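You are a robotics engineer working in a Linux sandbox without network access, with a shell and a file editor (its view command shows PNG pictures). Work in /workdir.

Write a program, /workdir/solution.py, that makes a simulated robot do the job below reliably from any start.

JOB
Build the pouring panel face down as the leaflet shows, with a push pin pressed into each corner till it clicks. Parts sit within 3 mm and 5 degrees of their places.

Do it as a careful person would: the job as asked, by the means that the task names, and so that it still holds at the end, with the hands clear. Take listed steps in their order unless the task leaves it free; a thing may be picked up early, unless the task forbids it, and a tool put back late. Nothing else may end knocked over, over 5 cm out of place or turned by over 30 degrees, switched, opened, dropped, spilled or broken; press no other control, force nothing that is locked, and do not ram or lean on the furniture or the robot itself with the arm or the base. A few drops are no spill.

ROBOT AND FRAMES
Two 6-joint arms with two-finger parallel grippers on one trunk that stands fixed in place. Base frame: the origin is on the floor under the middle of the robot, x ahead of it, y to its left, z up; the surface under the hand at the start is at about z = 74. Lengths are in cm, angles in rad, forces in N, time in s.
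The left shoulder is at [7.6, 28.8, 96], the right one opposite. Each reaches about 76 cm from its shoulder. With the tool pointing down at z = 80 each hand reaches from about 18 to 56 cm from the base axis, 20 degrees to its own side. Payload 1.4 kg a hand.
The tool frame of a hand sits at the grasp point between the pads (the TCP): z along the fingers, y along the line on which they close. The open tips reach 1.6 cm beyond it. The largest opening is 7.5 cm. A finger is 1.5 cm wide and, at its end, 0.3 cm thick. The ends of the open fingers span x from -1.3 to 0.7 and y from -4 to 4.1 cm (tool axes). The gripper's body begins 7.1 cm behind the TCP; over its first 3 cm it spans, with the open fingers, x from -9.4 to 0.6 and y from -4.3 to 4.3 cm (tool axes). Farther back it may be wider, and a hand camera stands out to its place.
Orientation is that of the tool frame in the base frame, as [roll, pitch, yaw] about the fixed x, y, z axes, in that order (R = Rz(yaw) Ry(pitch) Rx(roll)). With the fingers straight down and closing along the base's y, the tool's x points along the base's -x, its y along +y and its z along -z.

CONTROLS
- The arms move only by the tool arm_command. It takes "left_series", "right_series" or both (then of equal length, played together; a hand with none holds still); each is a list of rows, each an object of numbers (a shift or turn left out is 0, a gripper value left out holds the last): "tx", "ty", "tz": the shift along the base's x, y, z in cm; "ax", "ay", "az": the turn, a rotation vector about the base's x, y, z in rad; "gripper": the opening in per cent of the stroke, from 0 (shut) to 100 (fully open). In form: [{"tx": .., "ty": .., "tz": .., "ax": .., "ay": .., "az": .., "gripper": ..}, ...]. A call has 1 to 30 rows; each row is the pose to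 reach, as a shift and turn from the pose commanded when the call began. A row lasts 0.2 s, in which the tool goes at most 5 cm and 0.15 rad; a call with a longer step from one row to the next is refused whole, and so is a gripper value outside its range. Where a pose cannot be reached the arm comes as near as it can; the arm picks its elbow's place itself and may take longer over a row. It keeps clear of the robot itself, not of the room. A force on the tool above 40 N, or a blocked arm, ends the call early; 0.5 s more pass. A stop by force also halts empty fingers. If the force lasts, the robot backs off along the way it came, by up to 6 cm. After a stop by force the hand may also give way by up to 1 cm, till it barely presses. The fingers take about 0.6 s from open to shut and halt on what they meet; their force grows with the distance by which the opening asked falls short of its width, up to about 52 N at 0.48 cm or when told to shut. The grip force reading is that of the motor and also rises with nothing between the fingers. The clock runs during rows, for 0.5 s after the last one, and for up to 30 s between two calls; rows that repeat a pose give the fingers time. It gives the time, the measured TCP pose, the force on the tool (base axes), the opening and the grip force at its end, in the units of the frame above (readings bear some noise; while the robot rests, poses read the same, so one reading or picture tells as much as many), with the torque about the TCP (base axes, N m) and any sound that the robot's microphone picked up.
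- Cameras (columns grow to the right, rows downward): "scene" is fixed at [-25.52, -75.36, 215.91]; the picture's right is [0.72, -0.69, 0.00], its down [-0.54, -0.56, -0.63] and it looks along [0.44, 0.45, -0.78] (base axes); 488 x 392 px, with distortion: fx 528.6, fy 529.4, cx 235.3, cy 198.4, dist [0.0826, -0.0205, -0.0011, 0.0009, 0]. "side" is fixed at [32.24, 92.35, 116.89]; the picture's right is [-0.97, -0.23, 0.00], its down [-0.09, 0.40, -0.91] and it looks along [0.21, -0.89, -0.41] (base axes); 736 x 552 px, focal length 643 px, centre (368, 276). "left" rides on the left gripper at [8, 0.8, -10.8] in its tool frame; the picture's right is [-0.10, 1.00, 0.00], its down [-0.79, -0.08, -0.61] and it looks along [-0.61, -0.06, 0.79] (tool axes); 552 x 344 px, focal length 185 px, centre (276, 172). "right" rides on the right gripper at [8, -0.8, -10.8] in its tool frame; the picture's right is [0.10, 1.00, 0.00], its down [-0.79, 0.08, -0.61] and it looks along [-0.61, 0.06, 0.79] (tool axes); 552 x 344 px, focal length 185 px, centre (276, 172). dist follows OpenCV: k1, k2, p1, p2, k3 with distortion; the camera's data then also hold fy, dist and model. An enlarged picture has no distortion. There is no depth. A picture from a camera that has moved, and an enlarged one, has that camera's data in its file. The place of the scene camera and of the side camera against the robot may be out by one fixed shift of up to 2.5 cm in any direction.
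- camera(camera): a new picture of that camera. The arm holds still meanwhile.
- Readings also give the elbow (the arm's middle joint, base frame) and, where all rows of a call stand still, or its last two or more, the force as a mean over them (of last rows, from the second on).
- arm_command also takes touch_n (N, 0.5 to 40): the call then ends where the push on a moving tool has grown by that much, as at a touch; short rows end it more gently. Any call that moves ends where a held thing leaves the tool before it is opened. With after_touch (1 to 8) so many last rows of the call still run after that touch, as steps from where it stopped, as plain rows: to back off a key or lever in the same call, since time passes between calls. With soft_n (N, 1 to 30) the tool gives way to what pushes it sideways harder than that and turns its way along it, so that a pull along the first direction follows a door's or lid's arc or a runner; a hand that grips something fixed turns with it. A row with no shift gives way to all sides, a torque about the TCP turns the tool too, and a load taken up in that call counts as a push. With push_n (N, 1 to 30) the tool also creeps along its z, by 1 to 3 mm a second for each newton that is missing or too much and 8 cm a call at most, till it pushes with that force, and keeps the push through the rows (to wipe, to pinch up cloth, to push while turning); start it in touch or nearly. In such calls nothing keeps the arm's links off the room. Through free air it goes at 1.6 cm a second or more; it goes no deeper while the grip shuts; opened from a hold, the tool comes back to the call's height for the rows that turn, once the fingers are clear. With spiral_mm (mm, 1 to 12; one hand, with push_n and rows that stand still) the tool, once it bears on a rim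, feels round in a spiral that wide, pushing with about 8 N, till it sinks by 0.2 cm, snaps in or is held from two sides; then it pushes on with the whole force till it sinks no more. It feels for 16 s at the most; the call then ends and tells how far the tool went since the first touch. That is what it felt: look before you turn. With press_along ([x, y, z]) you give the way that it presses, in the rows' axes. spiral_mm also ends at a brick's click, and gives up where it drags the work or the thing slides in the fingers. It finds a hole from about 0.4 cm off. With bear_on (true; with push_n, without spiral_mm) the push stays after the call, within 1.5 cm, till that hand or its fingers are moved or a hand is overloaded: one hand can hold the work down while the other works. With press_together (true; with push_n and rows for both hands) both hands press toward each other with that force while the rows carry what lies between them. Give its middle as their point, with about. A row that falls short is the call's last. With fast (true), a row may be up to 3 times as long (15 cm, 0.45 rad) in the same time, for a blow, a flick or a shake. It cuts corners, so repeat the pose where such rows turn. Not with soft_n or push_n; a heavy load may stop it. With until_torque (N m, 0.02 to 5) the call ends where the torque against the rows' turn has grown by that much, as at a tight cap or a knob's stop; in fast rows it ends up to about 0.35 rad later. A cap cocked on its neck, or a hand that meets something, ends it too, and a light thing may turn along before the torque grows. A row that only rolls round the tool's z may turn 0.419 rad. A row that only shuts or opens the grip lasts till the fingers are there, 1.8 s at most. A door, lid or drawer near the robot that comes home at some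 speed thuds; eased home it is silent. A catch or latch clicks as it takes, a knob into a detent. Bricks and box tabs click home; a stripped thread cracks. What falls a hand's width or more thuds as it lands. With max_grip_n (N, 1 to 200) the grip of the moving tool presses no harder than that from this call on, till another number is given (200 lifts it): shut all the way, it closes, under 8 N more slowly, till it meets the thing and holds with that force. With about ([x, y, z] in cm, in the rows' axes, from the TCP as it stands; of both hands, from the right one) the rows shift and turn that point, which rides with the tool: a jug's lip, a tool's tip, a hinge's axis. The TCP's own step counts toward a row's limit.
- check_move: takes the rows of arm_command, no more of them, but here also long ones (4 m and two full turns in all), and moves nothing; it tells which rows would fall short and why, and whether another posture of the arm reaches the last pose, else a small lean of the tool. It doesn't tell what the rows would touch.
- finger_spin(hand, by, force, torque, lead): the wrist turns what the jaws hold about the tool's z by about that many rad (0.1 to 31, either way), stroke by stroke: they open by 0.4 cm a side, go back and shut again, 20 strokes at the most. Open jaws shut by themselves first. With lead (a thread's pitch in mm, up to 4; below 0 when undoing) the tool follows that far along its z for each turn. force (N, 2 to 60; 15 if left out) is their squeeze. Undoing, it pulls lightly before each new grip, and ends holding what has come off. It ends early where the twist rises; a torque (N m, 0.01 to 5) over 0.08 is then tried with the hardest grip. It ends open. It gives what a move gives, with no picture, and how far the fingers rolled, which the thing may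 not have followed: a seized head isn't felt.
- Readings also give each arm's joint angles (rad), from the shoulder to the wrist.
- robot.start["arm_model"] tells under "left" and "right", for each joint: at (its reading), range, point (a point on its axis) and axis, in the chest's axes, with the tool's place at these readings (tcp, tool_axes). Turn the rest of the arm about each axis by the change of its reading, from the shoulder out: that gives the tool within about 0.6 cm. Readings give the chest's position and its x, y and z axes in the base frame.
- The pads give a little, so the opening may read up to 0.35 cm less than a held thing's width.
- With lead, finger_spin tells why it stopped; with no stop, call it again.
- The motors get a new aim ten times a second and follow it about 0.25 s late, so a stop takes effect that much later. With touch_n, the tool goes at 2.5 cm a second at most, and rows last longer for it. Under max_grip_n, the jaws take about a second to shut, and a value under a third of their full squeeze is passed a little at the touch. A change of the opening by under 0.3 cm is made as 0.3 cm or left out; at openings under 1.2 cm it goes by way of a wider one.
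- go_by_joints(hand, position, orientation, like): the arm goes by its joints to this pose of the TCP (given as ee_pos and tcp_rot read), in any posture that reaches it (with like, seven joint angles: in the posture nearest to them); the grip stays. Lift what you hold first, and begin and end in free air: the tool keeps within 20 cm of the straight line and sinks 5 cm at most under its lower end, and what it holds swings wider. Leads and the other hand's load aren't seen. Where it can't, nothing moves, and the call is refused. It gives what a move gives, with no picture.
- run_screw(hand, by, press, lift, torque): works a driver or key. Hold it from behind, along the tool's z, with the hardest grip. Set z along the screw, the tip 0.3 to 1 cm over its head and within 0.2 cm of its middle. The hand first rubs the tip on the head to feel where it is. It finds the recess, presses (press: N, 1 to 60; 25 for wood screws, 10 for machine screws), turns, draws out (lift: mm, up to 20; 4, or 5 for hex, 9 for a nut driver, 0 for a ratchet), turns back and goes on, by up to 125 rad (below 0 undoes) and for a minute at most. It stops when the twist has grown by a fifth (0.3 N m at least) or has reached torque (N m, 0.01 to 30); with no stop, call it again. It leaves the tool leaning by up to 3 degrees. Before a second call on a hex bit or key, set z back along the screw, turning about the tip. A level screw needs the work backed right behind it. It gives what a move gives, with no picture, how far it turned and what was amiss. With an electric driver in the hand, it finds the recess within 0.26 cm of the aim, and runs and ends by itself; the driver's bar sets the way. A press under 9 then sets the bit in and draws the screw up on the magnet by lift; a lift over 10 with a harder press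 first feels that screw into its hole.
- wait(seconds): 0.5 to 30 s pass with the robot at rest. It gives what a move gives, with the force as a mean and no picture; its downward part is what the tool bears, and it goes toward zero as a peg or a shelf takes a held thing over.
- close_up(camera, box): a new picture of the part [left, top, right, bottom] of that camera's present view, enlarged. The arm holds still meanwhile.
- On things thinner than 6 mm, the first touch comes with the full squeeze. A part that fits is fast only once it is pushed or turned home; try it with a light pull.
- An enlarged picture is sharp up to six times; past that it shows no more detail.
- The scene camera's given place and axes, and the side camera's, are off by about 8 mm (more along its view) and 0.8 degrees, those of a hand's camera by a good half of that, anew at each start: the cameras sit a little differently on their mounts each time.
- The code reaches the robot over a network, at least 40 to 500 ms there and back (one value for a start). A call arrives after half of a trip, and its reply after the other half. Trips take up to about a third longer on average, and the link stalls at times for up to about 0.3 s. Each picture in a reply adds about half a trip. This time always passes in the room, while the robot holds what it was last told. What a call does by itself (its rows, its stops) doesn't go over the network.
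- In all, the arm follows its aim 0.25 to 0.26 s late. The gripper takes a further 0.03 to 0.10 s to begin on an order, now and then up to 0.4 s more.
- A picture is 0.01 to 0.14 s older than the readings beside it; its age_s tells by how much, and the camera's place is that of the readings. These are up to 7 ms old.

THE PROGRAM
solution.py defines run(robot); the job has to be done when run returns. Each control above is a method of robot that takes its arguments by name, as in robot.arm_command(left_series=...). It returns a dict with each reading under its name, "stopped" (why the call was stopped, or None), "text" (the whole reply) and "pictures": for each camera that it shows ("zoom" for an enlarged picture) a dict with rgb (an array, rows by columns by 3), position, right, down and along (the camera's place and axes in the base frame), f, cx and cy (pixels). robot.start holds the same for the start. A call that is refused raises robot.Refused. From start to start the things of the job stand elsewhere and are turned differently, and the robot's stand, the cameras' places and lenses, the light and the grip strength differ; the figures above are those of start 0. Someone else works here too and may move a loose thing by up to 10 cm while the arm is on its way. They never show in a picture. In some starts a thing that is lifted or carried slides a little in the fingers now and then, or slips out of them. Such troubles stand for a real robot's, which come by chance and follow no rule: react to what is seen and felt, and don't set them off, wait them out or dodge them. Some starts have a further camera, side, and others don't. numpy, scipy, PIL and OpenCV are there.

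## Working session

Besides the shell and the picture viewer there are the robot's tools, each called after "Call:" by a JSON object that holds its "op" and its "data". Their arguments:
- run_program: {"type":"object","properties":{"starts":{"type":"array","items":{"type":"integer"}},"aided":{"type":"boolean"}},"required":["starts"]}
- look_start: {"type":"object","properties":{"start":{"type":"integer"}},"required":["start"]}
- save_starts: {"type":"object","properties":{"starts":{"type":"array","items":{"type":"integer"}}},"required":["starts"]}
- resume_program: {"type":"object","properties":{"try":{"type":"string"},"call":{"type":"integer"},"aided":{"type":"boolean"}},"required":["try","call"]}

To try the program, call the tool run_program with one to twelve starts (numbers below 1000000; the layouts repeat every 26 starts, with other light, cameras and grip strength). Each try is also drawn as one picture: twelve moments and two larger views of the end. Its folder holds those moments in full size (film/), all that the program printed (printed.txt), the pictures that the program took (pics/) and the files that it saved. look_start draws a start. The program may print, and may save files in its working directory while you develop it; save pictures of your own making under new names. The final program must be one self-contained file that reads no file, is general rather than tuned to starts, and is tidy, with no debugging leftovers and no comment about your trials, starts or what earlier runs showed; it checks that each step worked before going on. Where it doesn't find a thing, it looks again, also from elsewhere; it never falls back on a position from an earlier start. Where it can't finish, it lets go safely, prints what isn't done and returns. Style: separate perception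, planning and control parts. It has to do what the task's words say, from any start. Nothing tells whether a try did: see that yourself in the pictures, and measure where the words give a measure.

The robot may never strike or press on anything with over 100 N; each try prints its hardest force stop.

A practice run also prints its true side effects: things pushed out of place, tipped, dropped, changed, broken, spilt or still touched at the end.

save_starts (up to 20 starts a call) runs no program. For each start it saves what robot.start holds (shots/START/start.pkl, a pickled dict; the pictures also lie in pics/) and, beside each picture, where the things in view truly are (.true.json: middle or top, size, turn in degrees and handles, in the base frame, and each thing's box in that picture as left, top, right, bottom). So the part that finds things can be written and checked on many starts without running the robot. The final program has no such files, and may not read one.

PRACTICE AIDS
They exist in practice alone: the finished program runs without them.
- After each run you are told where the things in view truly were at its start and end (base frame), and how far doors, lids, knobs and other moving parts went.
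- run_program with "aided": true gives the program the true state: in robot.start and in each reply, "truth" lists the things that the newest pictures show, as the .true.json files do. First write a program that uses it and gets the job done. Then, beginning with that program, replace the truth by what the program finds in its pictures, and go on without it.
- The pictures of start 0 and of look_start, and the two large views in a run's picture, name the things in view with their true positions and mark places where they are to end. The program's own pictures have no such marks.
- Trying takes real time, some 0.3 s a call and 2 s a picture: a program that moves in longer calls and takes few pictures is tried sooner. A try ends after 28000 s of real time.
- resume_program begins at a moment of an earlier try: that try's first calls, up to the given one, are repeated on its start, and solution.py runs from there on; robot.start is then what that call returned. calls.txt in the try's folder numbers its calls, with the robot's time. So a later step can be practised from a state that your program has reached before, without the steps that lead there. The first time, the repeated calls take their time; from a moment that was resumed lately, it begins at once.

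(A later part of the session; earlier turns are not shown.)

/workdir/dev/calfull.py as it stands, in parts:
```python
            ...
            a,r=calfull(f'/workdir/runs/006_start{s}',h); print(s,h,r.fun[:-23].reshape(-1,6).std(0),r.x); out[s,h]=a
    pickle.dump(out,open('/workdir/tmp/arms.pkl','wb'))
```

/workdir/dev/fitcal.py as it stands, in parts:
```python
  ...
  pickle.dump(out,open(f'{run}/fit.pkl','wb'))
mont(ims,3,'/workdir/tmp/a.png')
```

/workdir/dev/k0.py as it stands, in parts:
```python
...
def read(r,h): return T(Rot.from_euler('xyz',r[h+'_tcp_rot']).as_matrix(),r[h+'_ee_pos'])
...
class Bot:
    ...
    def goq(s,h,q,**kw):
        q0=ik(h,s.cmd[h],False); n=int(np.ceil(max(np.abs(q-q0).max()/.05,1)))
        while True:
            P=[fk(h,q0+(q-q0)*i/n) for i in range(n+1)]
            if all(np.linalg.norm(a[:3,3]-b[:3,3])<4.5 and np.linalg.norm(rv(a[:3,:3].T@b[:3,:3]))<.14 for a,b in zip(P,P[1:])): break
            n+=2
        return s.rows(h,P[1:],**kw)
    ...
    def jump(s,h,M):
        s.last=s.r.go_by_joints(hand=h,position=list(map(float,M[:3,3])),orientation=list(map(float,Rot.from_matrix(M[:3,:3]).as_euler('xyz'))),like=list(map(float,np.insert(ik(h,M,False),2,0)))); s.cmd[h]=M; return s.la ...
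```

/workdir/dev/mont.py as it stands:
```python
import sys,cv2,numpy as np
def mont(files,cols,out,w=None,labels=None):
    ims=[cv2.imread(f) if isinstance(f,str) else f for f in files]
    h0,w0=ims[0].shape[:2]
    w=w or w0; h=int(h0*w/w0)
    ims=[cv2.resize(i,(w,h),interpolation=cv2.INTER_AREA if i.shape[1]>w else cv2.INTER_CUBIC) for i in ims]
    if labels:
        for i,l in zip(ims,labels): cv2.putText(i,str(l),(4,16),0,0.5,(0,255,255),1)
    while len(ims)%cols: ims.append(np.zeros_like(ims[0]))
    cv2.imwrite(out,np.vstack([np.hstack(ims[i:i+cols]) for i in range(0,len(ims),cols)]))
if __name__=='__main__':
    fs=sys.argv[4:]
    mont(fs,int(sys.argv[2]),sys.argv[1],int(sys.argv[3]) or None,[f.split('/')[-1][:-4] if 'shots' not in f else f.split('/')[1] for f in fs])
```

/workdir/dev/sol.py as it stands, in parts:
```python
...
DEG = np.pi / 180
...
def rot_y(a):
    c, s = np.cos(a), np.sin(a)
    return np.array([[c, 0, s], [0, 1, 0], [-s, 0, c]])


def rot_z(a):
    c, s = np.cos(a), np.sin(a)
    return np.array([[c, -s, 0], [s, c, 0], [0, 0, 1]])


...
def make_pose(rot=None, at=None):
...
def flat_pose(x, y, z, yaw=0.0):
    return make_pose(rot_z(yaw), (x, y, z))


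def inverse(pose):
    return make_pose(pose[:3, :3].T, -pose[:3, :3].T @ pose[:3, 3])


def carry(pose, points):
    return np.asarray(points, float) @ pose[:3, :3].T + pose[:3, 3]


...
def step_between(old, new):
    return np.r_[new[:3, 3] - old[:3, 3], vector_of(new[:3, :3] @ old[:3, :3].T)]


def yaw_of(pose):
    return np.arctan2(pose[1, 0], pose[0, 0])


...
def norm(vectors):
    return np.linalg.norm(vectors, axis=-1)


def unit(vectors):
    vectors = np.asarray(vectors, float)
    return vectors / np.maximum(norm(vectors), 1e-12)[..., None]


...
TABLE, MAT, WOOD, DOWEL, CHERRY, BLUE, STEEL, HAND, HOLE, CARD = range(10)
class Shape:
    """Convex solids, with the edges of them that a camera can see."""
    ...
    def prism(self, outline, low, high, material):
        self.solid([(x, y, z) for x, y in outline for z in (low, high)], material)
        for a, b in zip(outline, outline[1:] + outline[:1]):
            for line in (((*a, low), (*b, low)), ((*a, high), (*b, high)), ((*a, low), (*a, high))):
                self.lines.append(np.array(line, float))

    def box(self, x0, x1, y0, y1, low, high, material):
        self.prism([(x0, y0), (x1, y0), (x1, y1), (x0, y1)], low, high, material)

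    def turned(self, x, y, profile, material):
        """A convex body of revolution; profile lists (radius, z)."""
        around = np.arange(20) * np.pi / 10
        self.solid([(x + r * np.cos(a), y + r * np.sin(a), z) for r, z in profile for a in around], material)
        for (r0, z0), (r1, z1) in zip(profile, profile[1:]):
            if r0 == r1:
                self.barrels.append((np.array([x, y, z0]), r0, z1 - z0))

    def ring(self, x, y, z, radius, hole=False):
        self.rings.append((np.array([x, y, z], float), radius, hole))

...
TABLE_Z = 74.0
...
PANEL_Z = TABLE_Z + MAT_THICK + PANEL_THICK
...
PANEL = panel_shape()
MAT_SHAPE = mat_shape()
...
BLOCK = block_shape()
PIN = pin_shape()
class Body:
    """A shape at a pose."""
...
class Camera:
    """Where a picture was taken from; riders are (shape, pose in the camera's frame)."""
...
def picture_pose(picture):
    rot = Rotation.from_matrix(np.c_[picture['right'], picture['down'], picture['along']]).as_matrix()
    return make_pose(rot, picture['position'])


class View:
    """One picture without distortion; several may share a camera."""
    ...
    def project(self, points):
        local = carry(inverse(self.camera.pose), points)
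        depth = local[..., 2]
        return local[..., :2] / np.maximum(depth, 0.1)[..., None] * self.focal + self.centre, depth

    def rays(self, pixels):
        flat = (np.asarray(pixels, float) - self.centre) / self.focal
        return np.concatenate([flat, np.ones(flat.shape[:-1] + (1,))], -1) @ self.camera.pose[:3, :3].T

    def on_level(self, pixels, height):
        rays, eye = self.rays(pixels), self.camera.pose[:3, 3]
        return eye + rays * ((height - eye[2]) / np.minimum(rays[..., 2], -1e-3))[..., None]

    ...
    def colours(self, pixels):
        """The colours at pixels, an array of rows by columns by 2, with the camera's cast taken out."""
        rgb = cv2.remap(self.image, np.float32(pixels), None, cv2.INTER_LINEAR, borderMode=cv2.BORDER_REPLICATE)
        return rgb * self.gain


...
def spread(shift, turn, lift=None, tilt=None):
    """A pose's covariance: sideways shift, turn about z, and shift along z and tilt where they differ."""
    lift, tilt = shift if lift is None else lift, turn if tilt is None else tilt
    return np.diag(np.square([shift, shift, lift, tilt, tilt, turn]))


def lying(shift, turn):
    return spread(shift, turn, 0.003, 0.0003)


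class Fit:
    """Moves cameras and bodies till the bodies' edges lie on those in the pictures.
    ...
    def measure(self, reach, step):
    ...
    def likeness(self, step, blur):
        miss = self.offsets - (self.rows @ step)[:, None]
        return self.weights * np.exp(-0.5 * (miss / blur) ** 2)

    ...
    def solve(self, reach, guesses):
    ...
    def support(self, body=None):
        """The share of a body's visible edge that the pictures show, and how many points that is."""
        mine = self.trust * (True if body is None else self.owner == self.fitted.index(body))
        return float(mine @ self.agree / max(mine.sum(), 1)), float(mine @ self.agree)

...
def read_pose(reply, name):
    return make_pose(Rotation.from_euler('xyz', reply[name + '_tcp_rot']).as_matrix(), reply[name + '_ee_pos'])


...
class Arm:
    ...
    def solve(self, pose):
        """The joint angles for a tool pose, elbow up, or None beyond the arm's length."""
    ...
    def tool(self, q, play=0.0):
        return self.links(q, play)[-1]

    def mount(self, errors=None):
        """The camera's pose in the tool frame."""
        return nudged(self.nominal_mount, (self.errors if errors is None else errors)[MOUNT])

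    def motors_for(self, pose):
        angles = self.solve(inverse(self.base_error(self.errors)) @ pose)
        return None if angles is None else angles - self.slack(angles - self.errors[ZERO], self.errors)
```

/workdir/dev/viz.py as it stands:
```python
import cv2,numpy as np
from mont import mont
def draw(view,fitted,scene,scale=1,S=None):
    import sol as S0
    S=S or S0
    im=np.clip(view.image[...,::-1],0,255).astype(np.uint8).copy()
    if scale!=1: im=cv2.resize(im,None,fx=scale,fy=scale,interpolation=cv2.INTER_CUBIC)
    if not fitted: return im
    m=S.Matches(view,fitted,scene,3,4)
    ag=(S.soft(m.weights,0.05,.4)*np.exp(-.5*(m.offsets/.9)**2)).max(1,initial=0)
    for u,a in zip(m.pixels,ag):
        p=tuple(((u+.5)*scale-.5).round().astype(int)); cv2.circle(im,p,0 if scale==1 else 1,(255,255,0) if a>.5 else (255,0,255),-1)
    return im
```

Call:
{"op": "run_program", "data": {"starts": [1]}}

```text
start 1: the program ran to its end; ended at 18 s after 16 calls; force stops 0; side effects: none; picture: runs/008_start1/film.png
truly, at the start (base frame, cm): long bar middle [48.4, 22.4, 75.0], turned -1.0 degrees; short bar middle [46.9, -17.4, 75.0], turned 0.0 degrees; long bar middle [51.5, 27.5, 75.0], turned 4.0 degrees; short bar middle [45.7, -40.9, 75.0], turned 173.0 degrees; corner block middle [33.3, 48.3, 74.9], turned 162.0 degrees; corner block middle [42.6, 38.5, 74.9], turned 29.0 degrees; corner block middle [36.9, -29.3, 74.9], turned -94.0 degrees; corner block middle [46.3, -23.4, 74.9], turned 91.0 degrees; blue push pin middle [64.7, -9.6, 75.2], turned 160.0 degrees; blue push pin middle [31.9, -20.0, 75.2], turned 172.0 degrees; blue push pin middle [55.0, -26.6, 75.2], turned -48.0 degrees; blue push pin middle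 [65.9, -35.1, 75.2], turned 6.0 degrees; birch panel middle [47.0, 2.0, 75.9], turned -90.0 degrees
truly, at the end (base frame, cm): long bar middle [48.4, 22.4, 75.0], turned -1.0 degrees; short bar middle [46.9, -17.4, 75.0], turned 0.0 degrees; long bar middle [51.5, 27.5, 75.0], turned 4.0 degrees; short bar middle [45.7, -40.9, 75.0], turned 173.0 degrees; corner block middle [33.3, 48.3, 74.9], turned 162.0 degrees; corner block middle [42.6, 38.5, 74.9], turned 29.0 degrees; corner block middle [36.9, -29.3, 74.9], turned -94.0 degrees; corner block middle [46.3, -23.4, 74.9], turned 91.0 degrees; blue push pin middle [64.7, -9.6, 75.2], turned 160.0 degrees; blue push pin middle [31.9, -20.0, 75.2], turned 172.0 degrees; blue push pin middle [55.0, -26.6, 75.2], turned -48.0 degrees; blue push pin middle [65.9, -35.1, 75.2], turned 6.0 degrees; birch panel middle [47.0, 2.0, 75.9], turned -90.0 degrees
```

```bash
cd /workdir; cat > tmp/t.py <<'E'
import sys; sys.path.insert(0,'dev')
from sol import *
import pickle
from mont import mont
A=pickle.load(open('tmp/arms.pkl','rb')); a=A[1,'right']; pics=pickle.load(open('runs/008_start1/log.pkl','rb'))
import json
p=json.load(open('runs/004_start1/pics/006_zoom.json')); p['rgb']=cv2.imread('runs/004_start1/pics/006_zoom.png')[...,::-1]
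cam=Camera(picture_pose(p)); v=View(p,cam); P=Body(PANEL,flat_pose(47,2,PANEL_Z)); M=Body(MAT_SHAPE,flat_pose(47,2,TABLE_Z))
f=Fit([v],[P,M],[P,M],{cam:spread(1.5,.015)},reach=70,guesses=500); print(f.support(),step_between(picture_pose(p),cam.pose))
def rect(e,ax,plane,u0,u1,z0,z1,k):
    T=a.tool(a.solve(read_pose(e['r'],'right'))); v=View(e['pic'],cam)
    U,Z=np.meshgrid(np.arange(u0,u1,1/k),np.arange(z0,z1,1/k)); X=np.zeros(U.shape+(3,)); X[...,ax]=U; X[...,1-ax]=plane; X[...,2]=Z
    im=v.colours(v.project(carry(T,X))[0]); im=(255*(im/255)**.5).astype(np.uint8)[...,::-1].copy()
    st=1 if k>40 else 2
    for u in range(u0,u1,st):
        for z in range(z0,z1,st): cv2.circle(im,(int((u-u0)*k),int((z-z0)*k)),1,(0,255,255) if u and z else (0,0,255),-1)
        cv2.putText(im,str(u),(int((u-u0)*k),12),0,.4,(0,255,0))
    for z in range(z0,z1,st): cv2.putText(im,str(z),(0,int((z-z0)*k)+4),0,.4,(0,255,0))
    print(carry(inverse(T),cam.pose[:3,3]))
    return im
mont([rect(pics[0],0,0,-16,14,-30,4,20),rect(pics[2],1,0,-14,16,-30,4,20),rect(pics[4],1,0,-14,16,-30,4,20)],3,'tmp/a.png')
mont([rect(pics[1],0,-3.8,-7,2,-6,3,66),rect(pics[3],1,.3,0,9,-6,3,66),rect(pics[5],1,.3,-4,5,-6,3,66)],3,'tmp/b.png')
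E
python3 tmp/t.py
```

```text
(0.7631289252880783, 948.5692541330814) [ 8.52903448e-01  9.86833094e-01 -9.58493298e-01  6.92918000e-04
 -1.10592915e-03 -2.21949627e-03]
[ -2.71917562 -65.10290708 -16.76612213]
[ 64.99941821  -3.61963644 -16.71624552]
[ 65.01725361  -3.41289641 -16.76001942]
[ -2.71917562 -65.10290708 -16.76612213]
[ 64.99941821  -3.61963644 -16.71624552]
[ 65.01725361  -3.41289641 -16.76001942]
```

View /workdir/tmp/a.png

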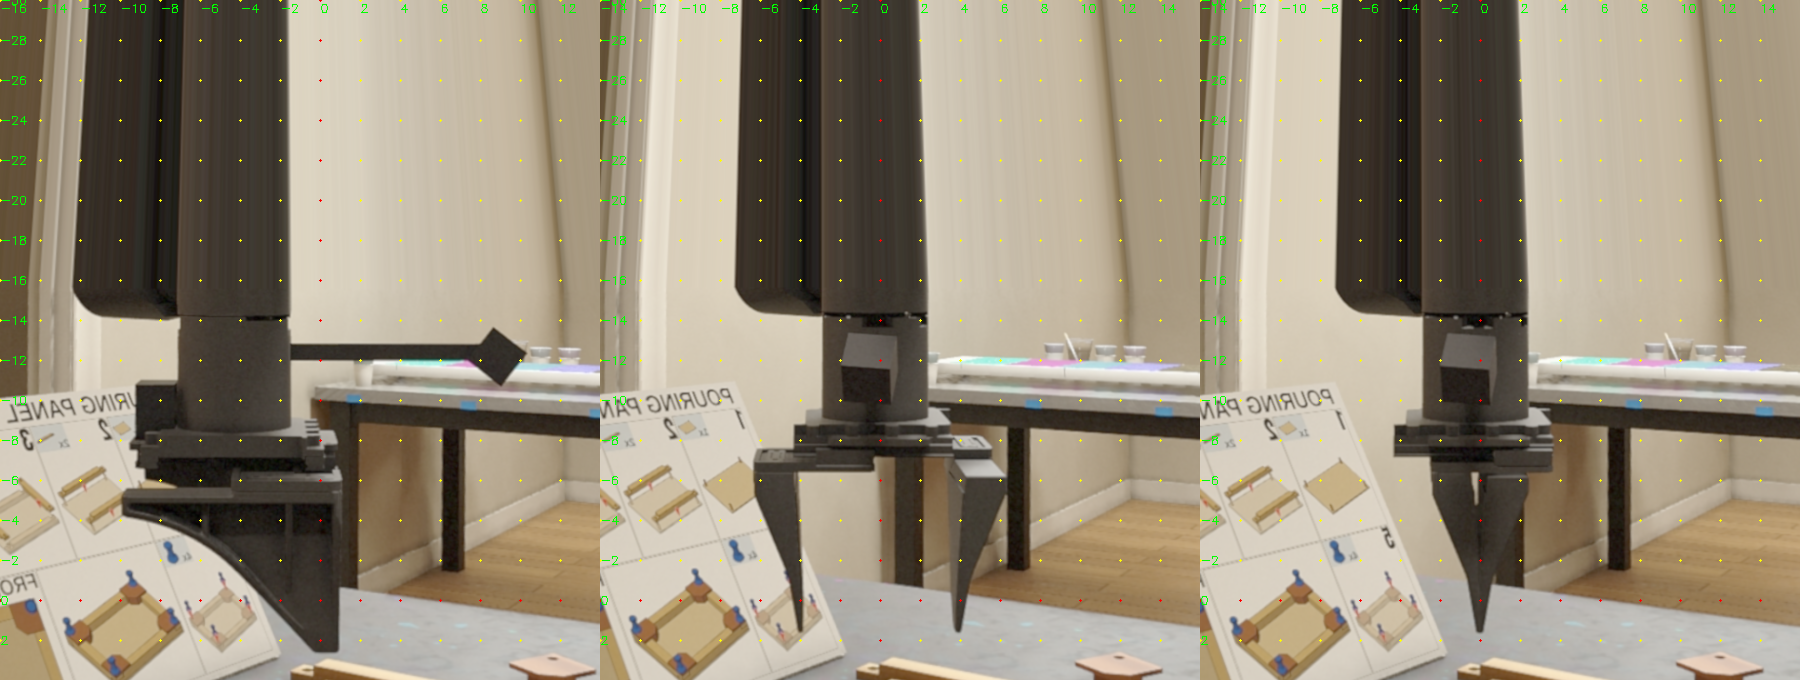

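View /workdir/tmp/b.png

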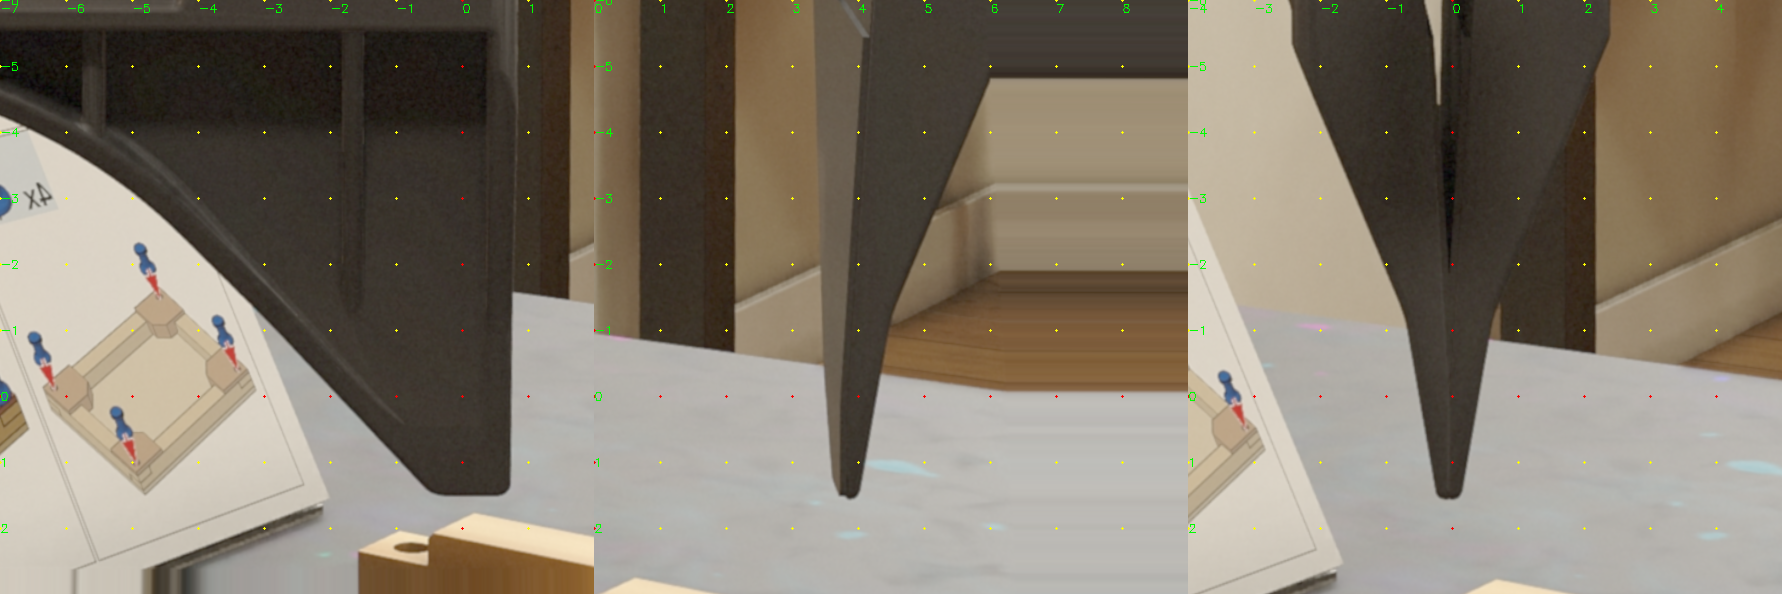

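```bash
cd /workdir; cat > dev/dims.py <<'E'
import sys; sys.path.insert(0,'/workdir/dev')
from sol import *
import json
from viz import *
def load(run,n):
    p=json.load(open(f'/workdir/runs/{run}/pics/{n}.json')); p['rgb']=cv2.imread(f'/workdir/runs/{run}/pics/{n}.png')[...,::-1]; return p
def lying_pin(x,y,yaw,tip=.07):
    return make_pose(rot_z(yaw)@rot_y(np.pi/2+tip),(x,y,TABLE_Z+1.3))@make_pose(None,(0,0,-1.05))
def tune(make,par,items,steps,rounds=4,free=None):
    """items: (views, body, scene)"""
    def score(p,keep=False):
        sh=make(**p); tot=0
        for views,b,scene in items:
            old=b.pose; b.shape=sh
            f=Fit(views,[b],scene+[b],{b:free if free is not None else lying(.3,.05)},reach=4)
            f.measure(4,3); like=f.likeness(np.zeros(6),1.0).max(1); tot+=(f.trust@like)/f.trust.sum()
            if not keep: b.pose=old
        return tot/len(items)
    best=score(par,True)
    for r in range(rounds):
        for k in steps:
            for sg in (1,-1):
                while True:
                    p=dict(par); p[k]+=sg*steps[k]/2**r; s=score(p)
                    if s>best+1e-4: best,par=s,p
                    else: break
        best=score(par,True)
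    print(round(best,3),{k:round(v,3) for k,v in par.items()}); return par
def mk_block(h=2.8,cut=1.1,inner=-.25,H=1.9,pl=.5,hr=.55,hx=-1.6):
    s=Shape('block'); s.prism([(-h,-h),(h,-h),(h,cut),(cut,h),(-h,h)],H-pl,H,CHERRY); s.prism([(inner,inner),(h,inner),(h,cut),(cut,h),(inner,h)],0,H-pl,CHERRY); s.ring(hx,hx,H,hr,True); return s
def mk_pin(rf=1.3,zf=.25,rn=.75,z1=.8,z2=2.5,rh=1.1,zh=2.85,H=3.2,nl=1.1,nr=.08):
    s=Shape('pin'); s.turned(0,0,[(rf,0),(rf,zf),(rn,z1)],BLUE); s.turned(0,0,[(rn,z1),(rn,z2)],BLUE); s.turned(0,0,[(rn,z2),(rh,zh),(rh,H)],BLUE); s.turned(0,0,[(nr,-nl),(nr,0)],STEEL)
    for r,z in ((rf,0),(rf,zf),(rh,zh),(rh,H),(nr,-nl)): s.ring(0,0,z,r)
    return s
def mk_rack(l=10,w=1.5,H=1.6,a=2.75,b=7.5):
    s=Shape('rack'); s.box(-l,l,-w,w,0,H,WOOD)
    for x in (-b,-a,a,b): s.ring(x,0,H,.17,True)
    return s
if __name__=='__main__':
    R='004_start1'; cam=Camera(picture_pose(load(R,'006_zoom'))); V={n:View(load(R,f'{n:03d}_zoom'),cam) for n in (1,6,7,8,9,10,12)}
    P=Body(PANEL,flat_pose(47,2,PANEL_Z)); M=Body(MAT_SHAPE,flat_pose(47,2,TABLE_Z))
    Fit([V[6]],[P,M],[P,M],{cam:spread(1.5,.015)},reach=70,guesses=500)
    ims=[]; B=[]
    for x,y,a in ((36.9,-29.3,-94),(46.3,-23.4,91)):
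        best=None
        for k in range(4):
            b=Body(BLOCK,flat_pose(x,y,74,(a+90*k)*DEG)); f=Fit([V[7]],[b],[b],{b:lying(.4,.03)},reach=25,guesses=100); print(k,f.support(),b.pose[:3,3])
            if best is None or f.support()[0]>best[0]: best=(f.support()[0],b)
        B.append(best[1])
    tune(mk_block,dict(h=2.8,cut=1.1,inner=-.25,H=1.9,pl=.5,hr=.55,hx=-1.6),[([V[7]],b,[]) for b in B],dict(cut=.1,inner=.2,hr=.04,hx=.04,pl=.04,H=.04,h=.04))
    ims.append(draw(V[7],B,B))
    N=[]
    for x,y,a,n in ((64.7,-9.6,160,8),(31.9,-20,172,10),(55,-26.6,-48,8),(65.9,-35.1,6,8)):
        best=None
        for k in range(4):
            b=Body(PIN,lying_pin(x,y,(a+90*k)*DEG)); f=Fit([V[n]],[b],[b],{b:spread(.4,.05,.03,.02)},reach=25,guesses=100)
            if best is None or f.support()[0]>best[0]: best=(f.support()[0],b,k)
        print(best); N.append(([V[n]],best[1],[]))
    tune(mk_pin,dict(rf=1.3,zf=.25,rn=.75,z1=.8,z2=2.5,rh=1.1,zh=2.85,H=3.2,nl=1.1,nr=.08),N,dict(zf=.08,rn=.04,rh=.04,zh=.1,H=.1,z1=.1,z2=.1,nl=.1,rf=.03),free=spread(.2,.05,.03,.02))
    print([b.pose[2].round(3) for _,b,_ in N])
    c=V[8].on_level(np.array([[141,201],[216,181],[697,435],[618,465.]]),75.6); print(c)
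    rk=Body(mk_rack(),flat_pose(*c.mean(0)[:2],74,np.pi/2)); Fit([V[8]],[rk],[rk],{rk:lying(.5,.03)},reach=25)
    tune(mk_rack,dict(l=11,w=1.5,H=1.6,a=2.75,b=7.5),[([V[8]],rk,[])],dict(l=.2,w=.1,H=.1,a=.2,b=.2)); print(rk.pose[:3,3],yaw_of(rk.pose), carry(inverse(rk.pose),V[8].on_level(np.array([[219,212],[331,273],[456,341],[597,417.]]),75.6)))
    ims.append(draw(V[8],[b for _,b,_ in N]+[rk],[b for _,b,_ in N]+[rk])); ims.append(draw(V[10],[N[1][1]],[N[1][1]])); ims.append(draw(V[12],[P],[P]))
    mont(ims,2,'/workdir/tmp/a.png')
    a,b=V[1].on_level(np.array([[57,383],[482,533.]]),74.1); print('leaflet foot',a,b,norm(a-b), V[1].on_level(np.array([[665,470.]]),74.2))
    for u,base in (([206,24],a),([675,72],b)):
        d=unit(b-a); r=V[1].rays(np.array(u,float)); e=cam.pose[:3,3]; t=((base-e)@d)/(r@d); print('top',e+t*r-base)
E
export OMP_NUM_THREADS=1 OPENBLAS_NUM_THREADS=1; time python3 dev/dims.py
```

```text
0 (0.40110228162852024, 177.28720847980594) [ 36.85738217 -29.2527168   74.00215039]
1 (0.5662353815176331, 206.10967887241844) [ 36.85441458 -29.25470414  74.00187567]
2 (0.6938070260058655, 269.8909331162817) [ 36.86067934 -29.25284249  74.00254679]
3 (0.41311956876840455, 165.24782750736182) [ 36.86828436 -29.24816534  74.00172488]
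0 (0.4662085653042369, 162.70678929117867) [ 46.30962484 -23.40466354  74.00138782]
1 (0.38790342601806355, 142.74846077464738) [ 46.31104793 -23.39041779  74.00129566]
2 (0.6174233417197006, 251.29130007991813) [ 46.30508352 -23.39804699  74.00143542]
3 (0.5971572383211462, 192.28463073940907) [ 46.30143988 -23.40225005  74.00101598]
0.794 {'h': 2.82, 'cut': 1.2, 'inner': -0.35, 'H': 1.89, 'pl': 0.5, 'hr': 0.535, 'hx': -1.605}
(0.2526805984288657, <sol.Body object at 0x7f49ea566510>, 3)
(0.21634605055725925, <sol.Body object at 0x7f49eaabf750>, 3)
(0.3930975787515468, <sol.Body object at 0x7f49eaa839b0>, 3)
(0.36910250711937187, <sol.Body object at 0x7f49fd5006d0>, 1)
0.449 {'rf': 1.27, 'zf': -0.0, 'rn': 0.745, 'z1': 1.0, 'z2': 1.125, 'rh': 1.005, 'zh': 2.675, 'H': 2.975, 'nl': 1.15, 'nr': 0.08}
[array([-1.0000e+00,  0.0000e+00,  1.9000e-02,  7.5368e+01]), array([-9.9800e-01, -0.0000e+00, -5.8000e-02,  7.5374e+01]), array([-9.9700e-01,  1.0000e-03, -7.8000e-02,  7.5385e+01]), array([-9.9700e-01, -0.0000e+00, -7.2000e-02,  7.5376e+01])]
[[ 59.68877726 -18.04694514  75.6       ]
 [ 63.31098923 -18.07560139  75.6       ]
 [ 63.35507444 -39.99085108  75.6       ]
 [ 59.85882984 -39.96980732  75.6       ]]
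0.513 {'l': 10.025, 'w': 1.537, 'H': 1.588, 'a': 2.7, 'b': 7.7}
[ 61.2922103  -29.98596276  73.9993317 ] 1.5719105051037232 [[ 9.72528266 -0.26480893  1.60031666]
 [ 3.89508587 -0.25877973  1.60050252]
 [-1.91414794 -0.25696413  1.60068703]
 [-7.70060617 -0.28973763  1.60086517]]
leaflet foot [68.54335043 33.00930799 74.1       ] [75.3929266  -8.01773758 74.1       ] 41.59489345521621 [[93.74264455 -5.7741265  74.2       ]]
top [15.02337698  2.5081934  26.3447616 ]
top [15.00590889  2.50527705 26.3628588 ]
real	0m11.325s
user	0m10.778s
sys	0m0.219s
```

View /workdir/tmp/a.png

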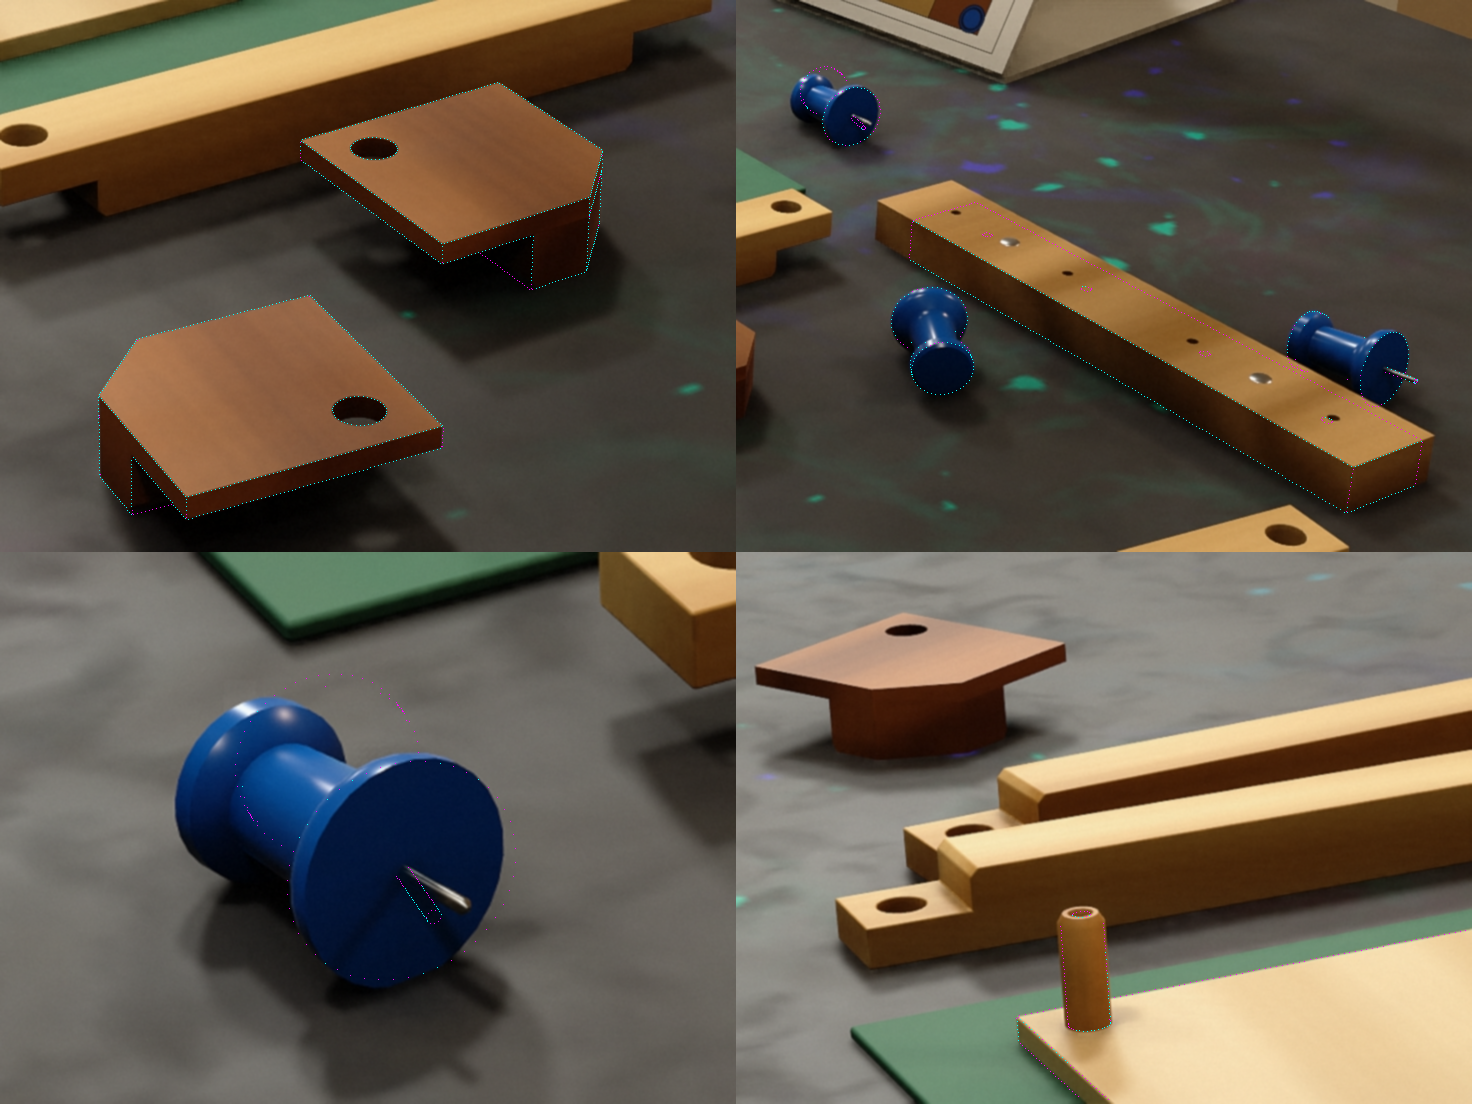

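```bash
cd /workdir; cat > dev/exp_dims.py <<'E'
from k0 import *
import sol,pickle
def run(robot):
    b=Bot(robot); pics=[]; A=pickle.load(open('/workdir/tmp/arms.pkl','rb'))
    def see(h,M,pts):
        a=A[1,h]; q=a.motors_for(M); b.goq(h,q); r=robot.wait(seconds=.5)
        C=a.tool(a.solve(read(r,h)))@a.mount(); P=[robot.camera(camera=h)['pictures'][h]]; v=sol.View(P[0],sol.Camera(C))
        for c,s in pts:
            u,d=v.project(np.array(c,float)); w=max(46,s*185/d); P.append(robot.close_up(camera=h,box=[int(x) for x in (u[0]-w,u[1]-w*.623,u[0]+w,u[1]+w*.623)])['pictures']['zoom'])
        pics.append(dict(C=C,P=P))
    b.jump('left',tool([22,52,100],yaw=.9))
    see('right',tool([38,-20,80]),[([31.9,-20,75.2],3.5)])
    see('right',tool([34,-16,79],tilt=.4),[([31.9,-20,75.2],3.5),([38,-17.4,75],3.5),([38,-9.5,77],2)])
    see('right',tool([42,-9.5,81]),[([38,-9.5,77],2),([38,-17.4,75],3.5)])
    see('right',tool([38,-10,81],yaw=1.57,tilt=.8),[([38,-9.5,77],2),([38,-17.4,75],3.5)])
    b.jump('right',tool([22,-52,100],yaw=-.9))
    b.jump('left',tool([42,22,90]))
    see('left',tool([42,22,80]),[([37.5,22.6,75],3.5)])
    see('left',tool([38,22,80],tilt=.8),[([37.5,22.6,75],3.5)])
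    pickle.dump(pics,open('log.pkl','wb'))
E
cat > solution.py <<'E'
import sys; sys.path.insert(0,'/workdir/dev')
from exp_dims import run
E
```

```text
(no output)
```

Call:
{"op": "run_program", "data": {"starts": [1]}}

```text
start 1: the program crashed; ended at 33 s after 22 calls; force stops 0; side effects: none; picture: runs/009_start1/film.png
truly, at the start (base frame, cm): long bar middle [48.4, 22.4, 75.0], turned -1.0 degrees; short bar middle [46.9, -17.4, 75.0], turned 0.0 degrees; long bar middle [51.5, 27.5, 75.0], turned 4.0 degrees; short bar middle [45.7, -40.9, 75.0], turned 173.0 degrees; corner block middle [33.3, 48.3, 74.9], turned 162.0 degrees; corner block middle [42.6, 38.5, 74.9], turned 29.0 degrees; corner block middle [36.9, -29.3, 74.9], turned -94.0 degrees; corner block middle [46.3, -23.4, 74.9], turned 91.0 degrees; blue push pin middle [64.7, -9.6, 75.2], turned 160.0 degrees; blue push pin middle [31.9, -20.0, 75.2], turned 172.0 degrees; blue push pin middle [55.0, -26.6, 75.2], turned -48.0 degrees; blue push pin middle [65.9, -35.1, 75.2], turned 6.0 degrees; birch panel middle [47.0, 2.0, 75.9], turned -90.0 degrees
truly, at the end (base frame, cm): long bar middle [48.4, 22.4, 75.0], turned -1.0 degrees; short bar middle [46.9, -17.4, 75.0], turned 0.0 degrees; long bar middle [51.5, 27.5, 75.0], turned 4.0 degrees; short bar middle [45.7, -40.9, 75.0], turned 173.0 degrees; corner block middle [33.3, 48.3, 74.9], turned 162.0 degrees; corner block middle [42.6, 38.5, 74.9], turned 29.0 degrees; corner block middle [36.9, -29.3, 74.9], turned -94.0 degrees; corner block middle [46.3, -23.4, 74.9], turned 91.0 degrees; blue push pin middle [64.7, -9.6, 75.2], turned 160.0 degrees; blue push pin middle [31.9, -20.0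, 75.2], turned 172.0 degrees; blue push pin middle [55.0, -26.6, 75.2], turned -48.0 degrees; blue push pin middle [65.9, -35.1, 75.2], turned 6.0 degrees; birch panel middle [47.0, 2.0, 75.9], turned -90.0 degrees
Traceback (most recent call last):
  File "/workdir/dev/exp_dims.py", line 15, in run
    see('right',tool([38,-10,81],yaw=1.57,tilt=.8),[([38,-9.5,77],2),([38,-17.4,75],3.5)])
    ~~~^^^^^^^^^^^^^^^^^^^^^^^^^^^^^^^^^^^^^^^^^^^^^^^^^^^^^^^^^^^^^^^^^^^^^^^^^^^^^^^^^^^
  File "/workdir/dev/exp_dims.py", line 9, in see
    u,d=v.project(np.array(c,float)); w=max(46,s*185/d); P.append(robot.close_up(camera=h,box=[int(x) for x in (u[0]-w,u[1]-w*.623,u[0]+w,u[1]+w*.623)])['pictures']['zoom'])
                                                                  ~~~~~~~~~~~~~~^^^^^^^^^^^^^^^^^^^^^^^^^^^^^^^^^^^^^^^^^^^^^^^^^^^^^^^^^^^^^^^^^^^^^^^^
Refused: -95 is not a number from 0 to 344
```

```bash
cd /workdir; cat > tmp/t.py <<'E'
import sys; sys.path.insert(0,'dev')
from sol import *
import pickle
from mont import mont
D=pickle.load(open('runs/009_start1/log.pkl','rb'))
mont([p['rgb'][...,::-1] for e in D for p in e['P'][1:]][:12],3,'tmp/a.png')
print([round(p['f']) for e in D for p in e['P'][1:]])
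E
python3 tmp/t.py
```

```text
Traceback (most recent call last):
  File "/workdir/tmp/t.py", line 5, in <module>
    D=pickle.load(open('runs/009_start1/log.pkl','rb'))
                  ~~~~^^^^^^^^^^^^^^^^^^^^^^^^^^^^^^^^
FileNotFoundError: [Errno 2] No such file or directory: 'runs/009_start1/log.pkl'
```

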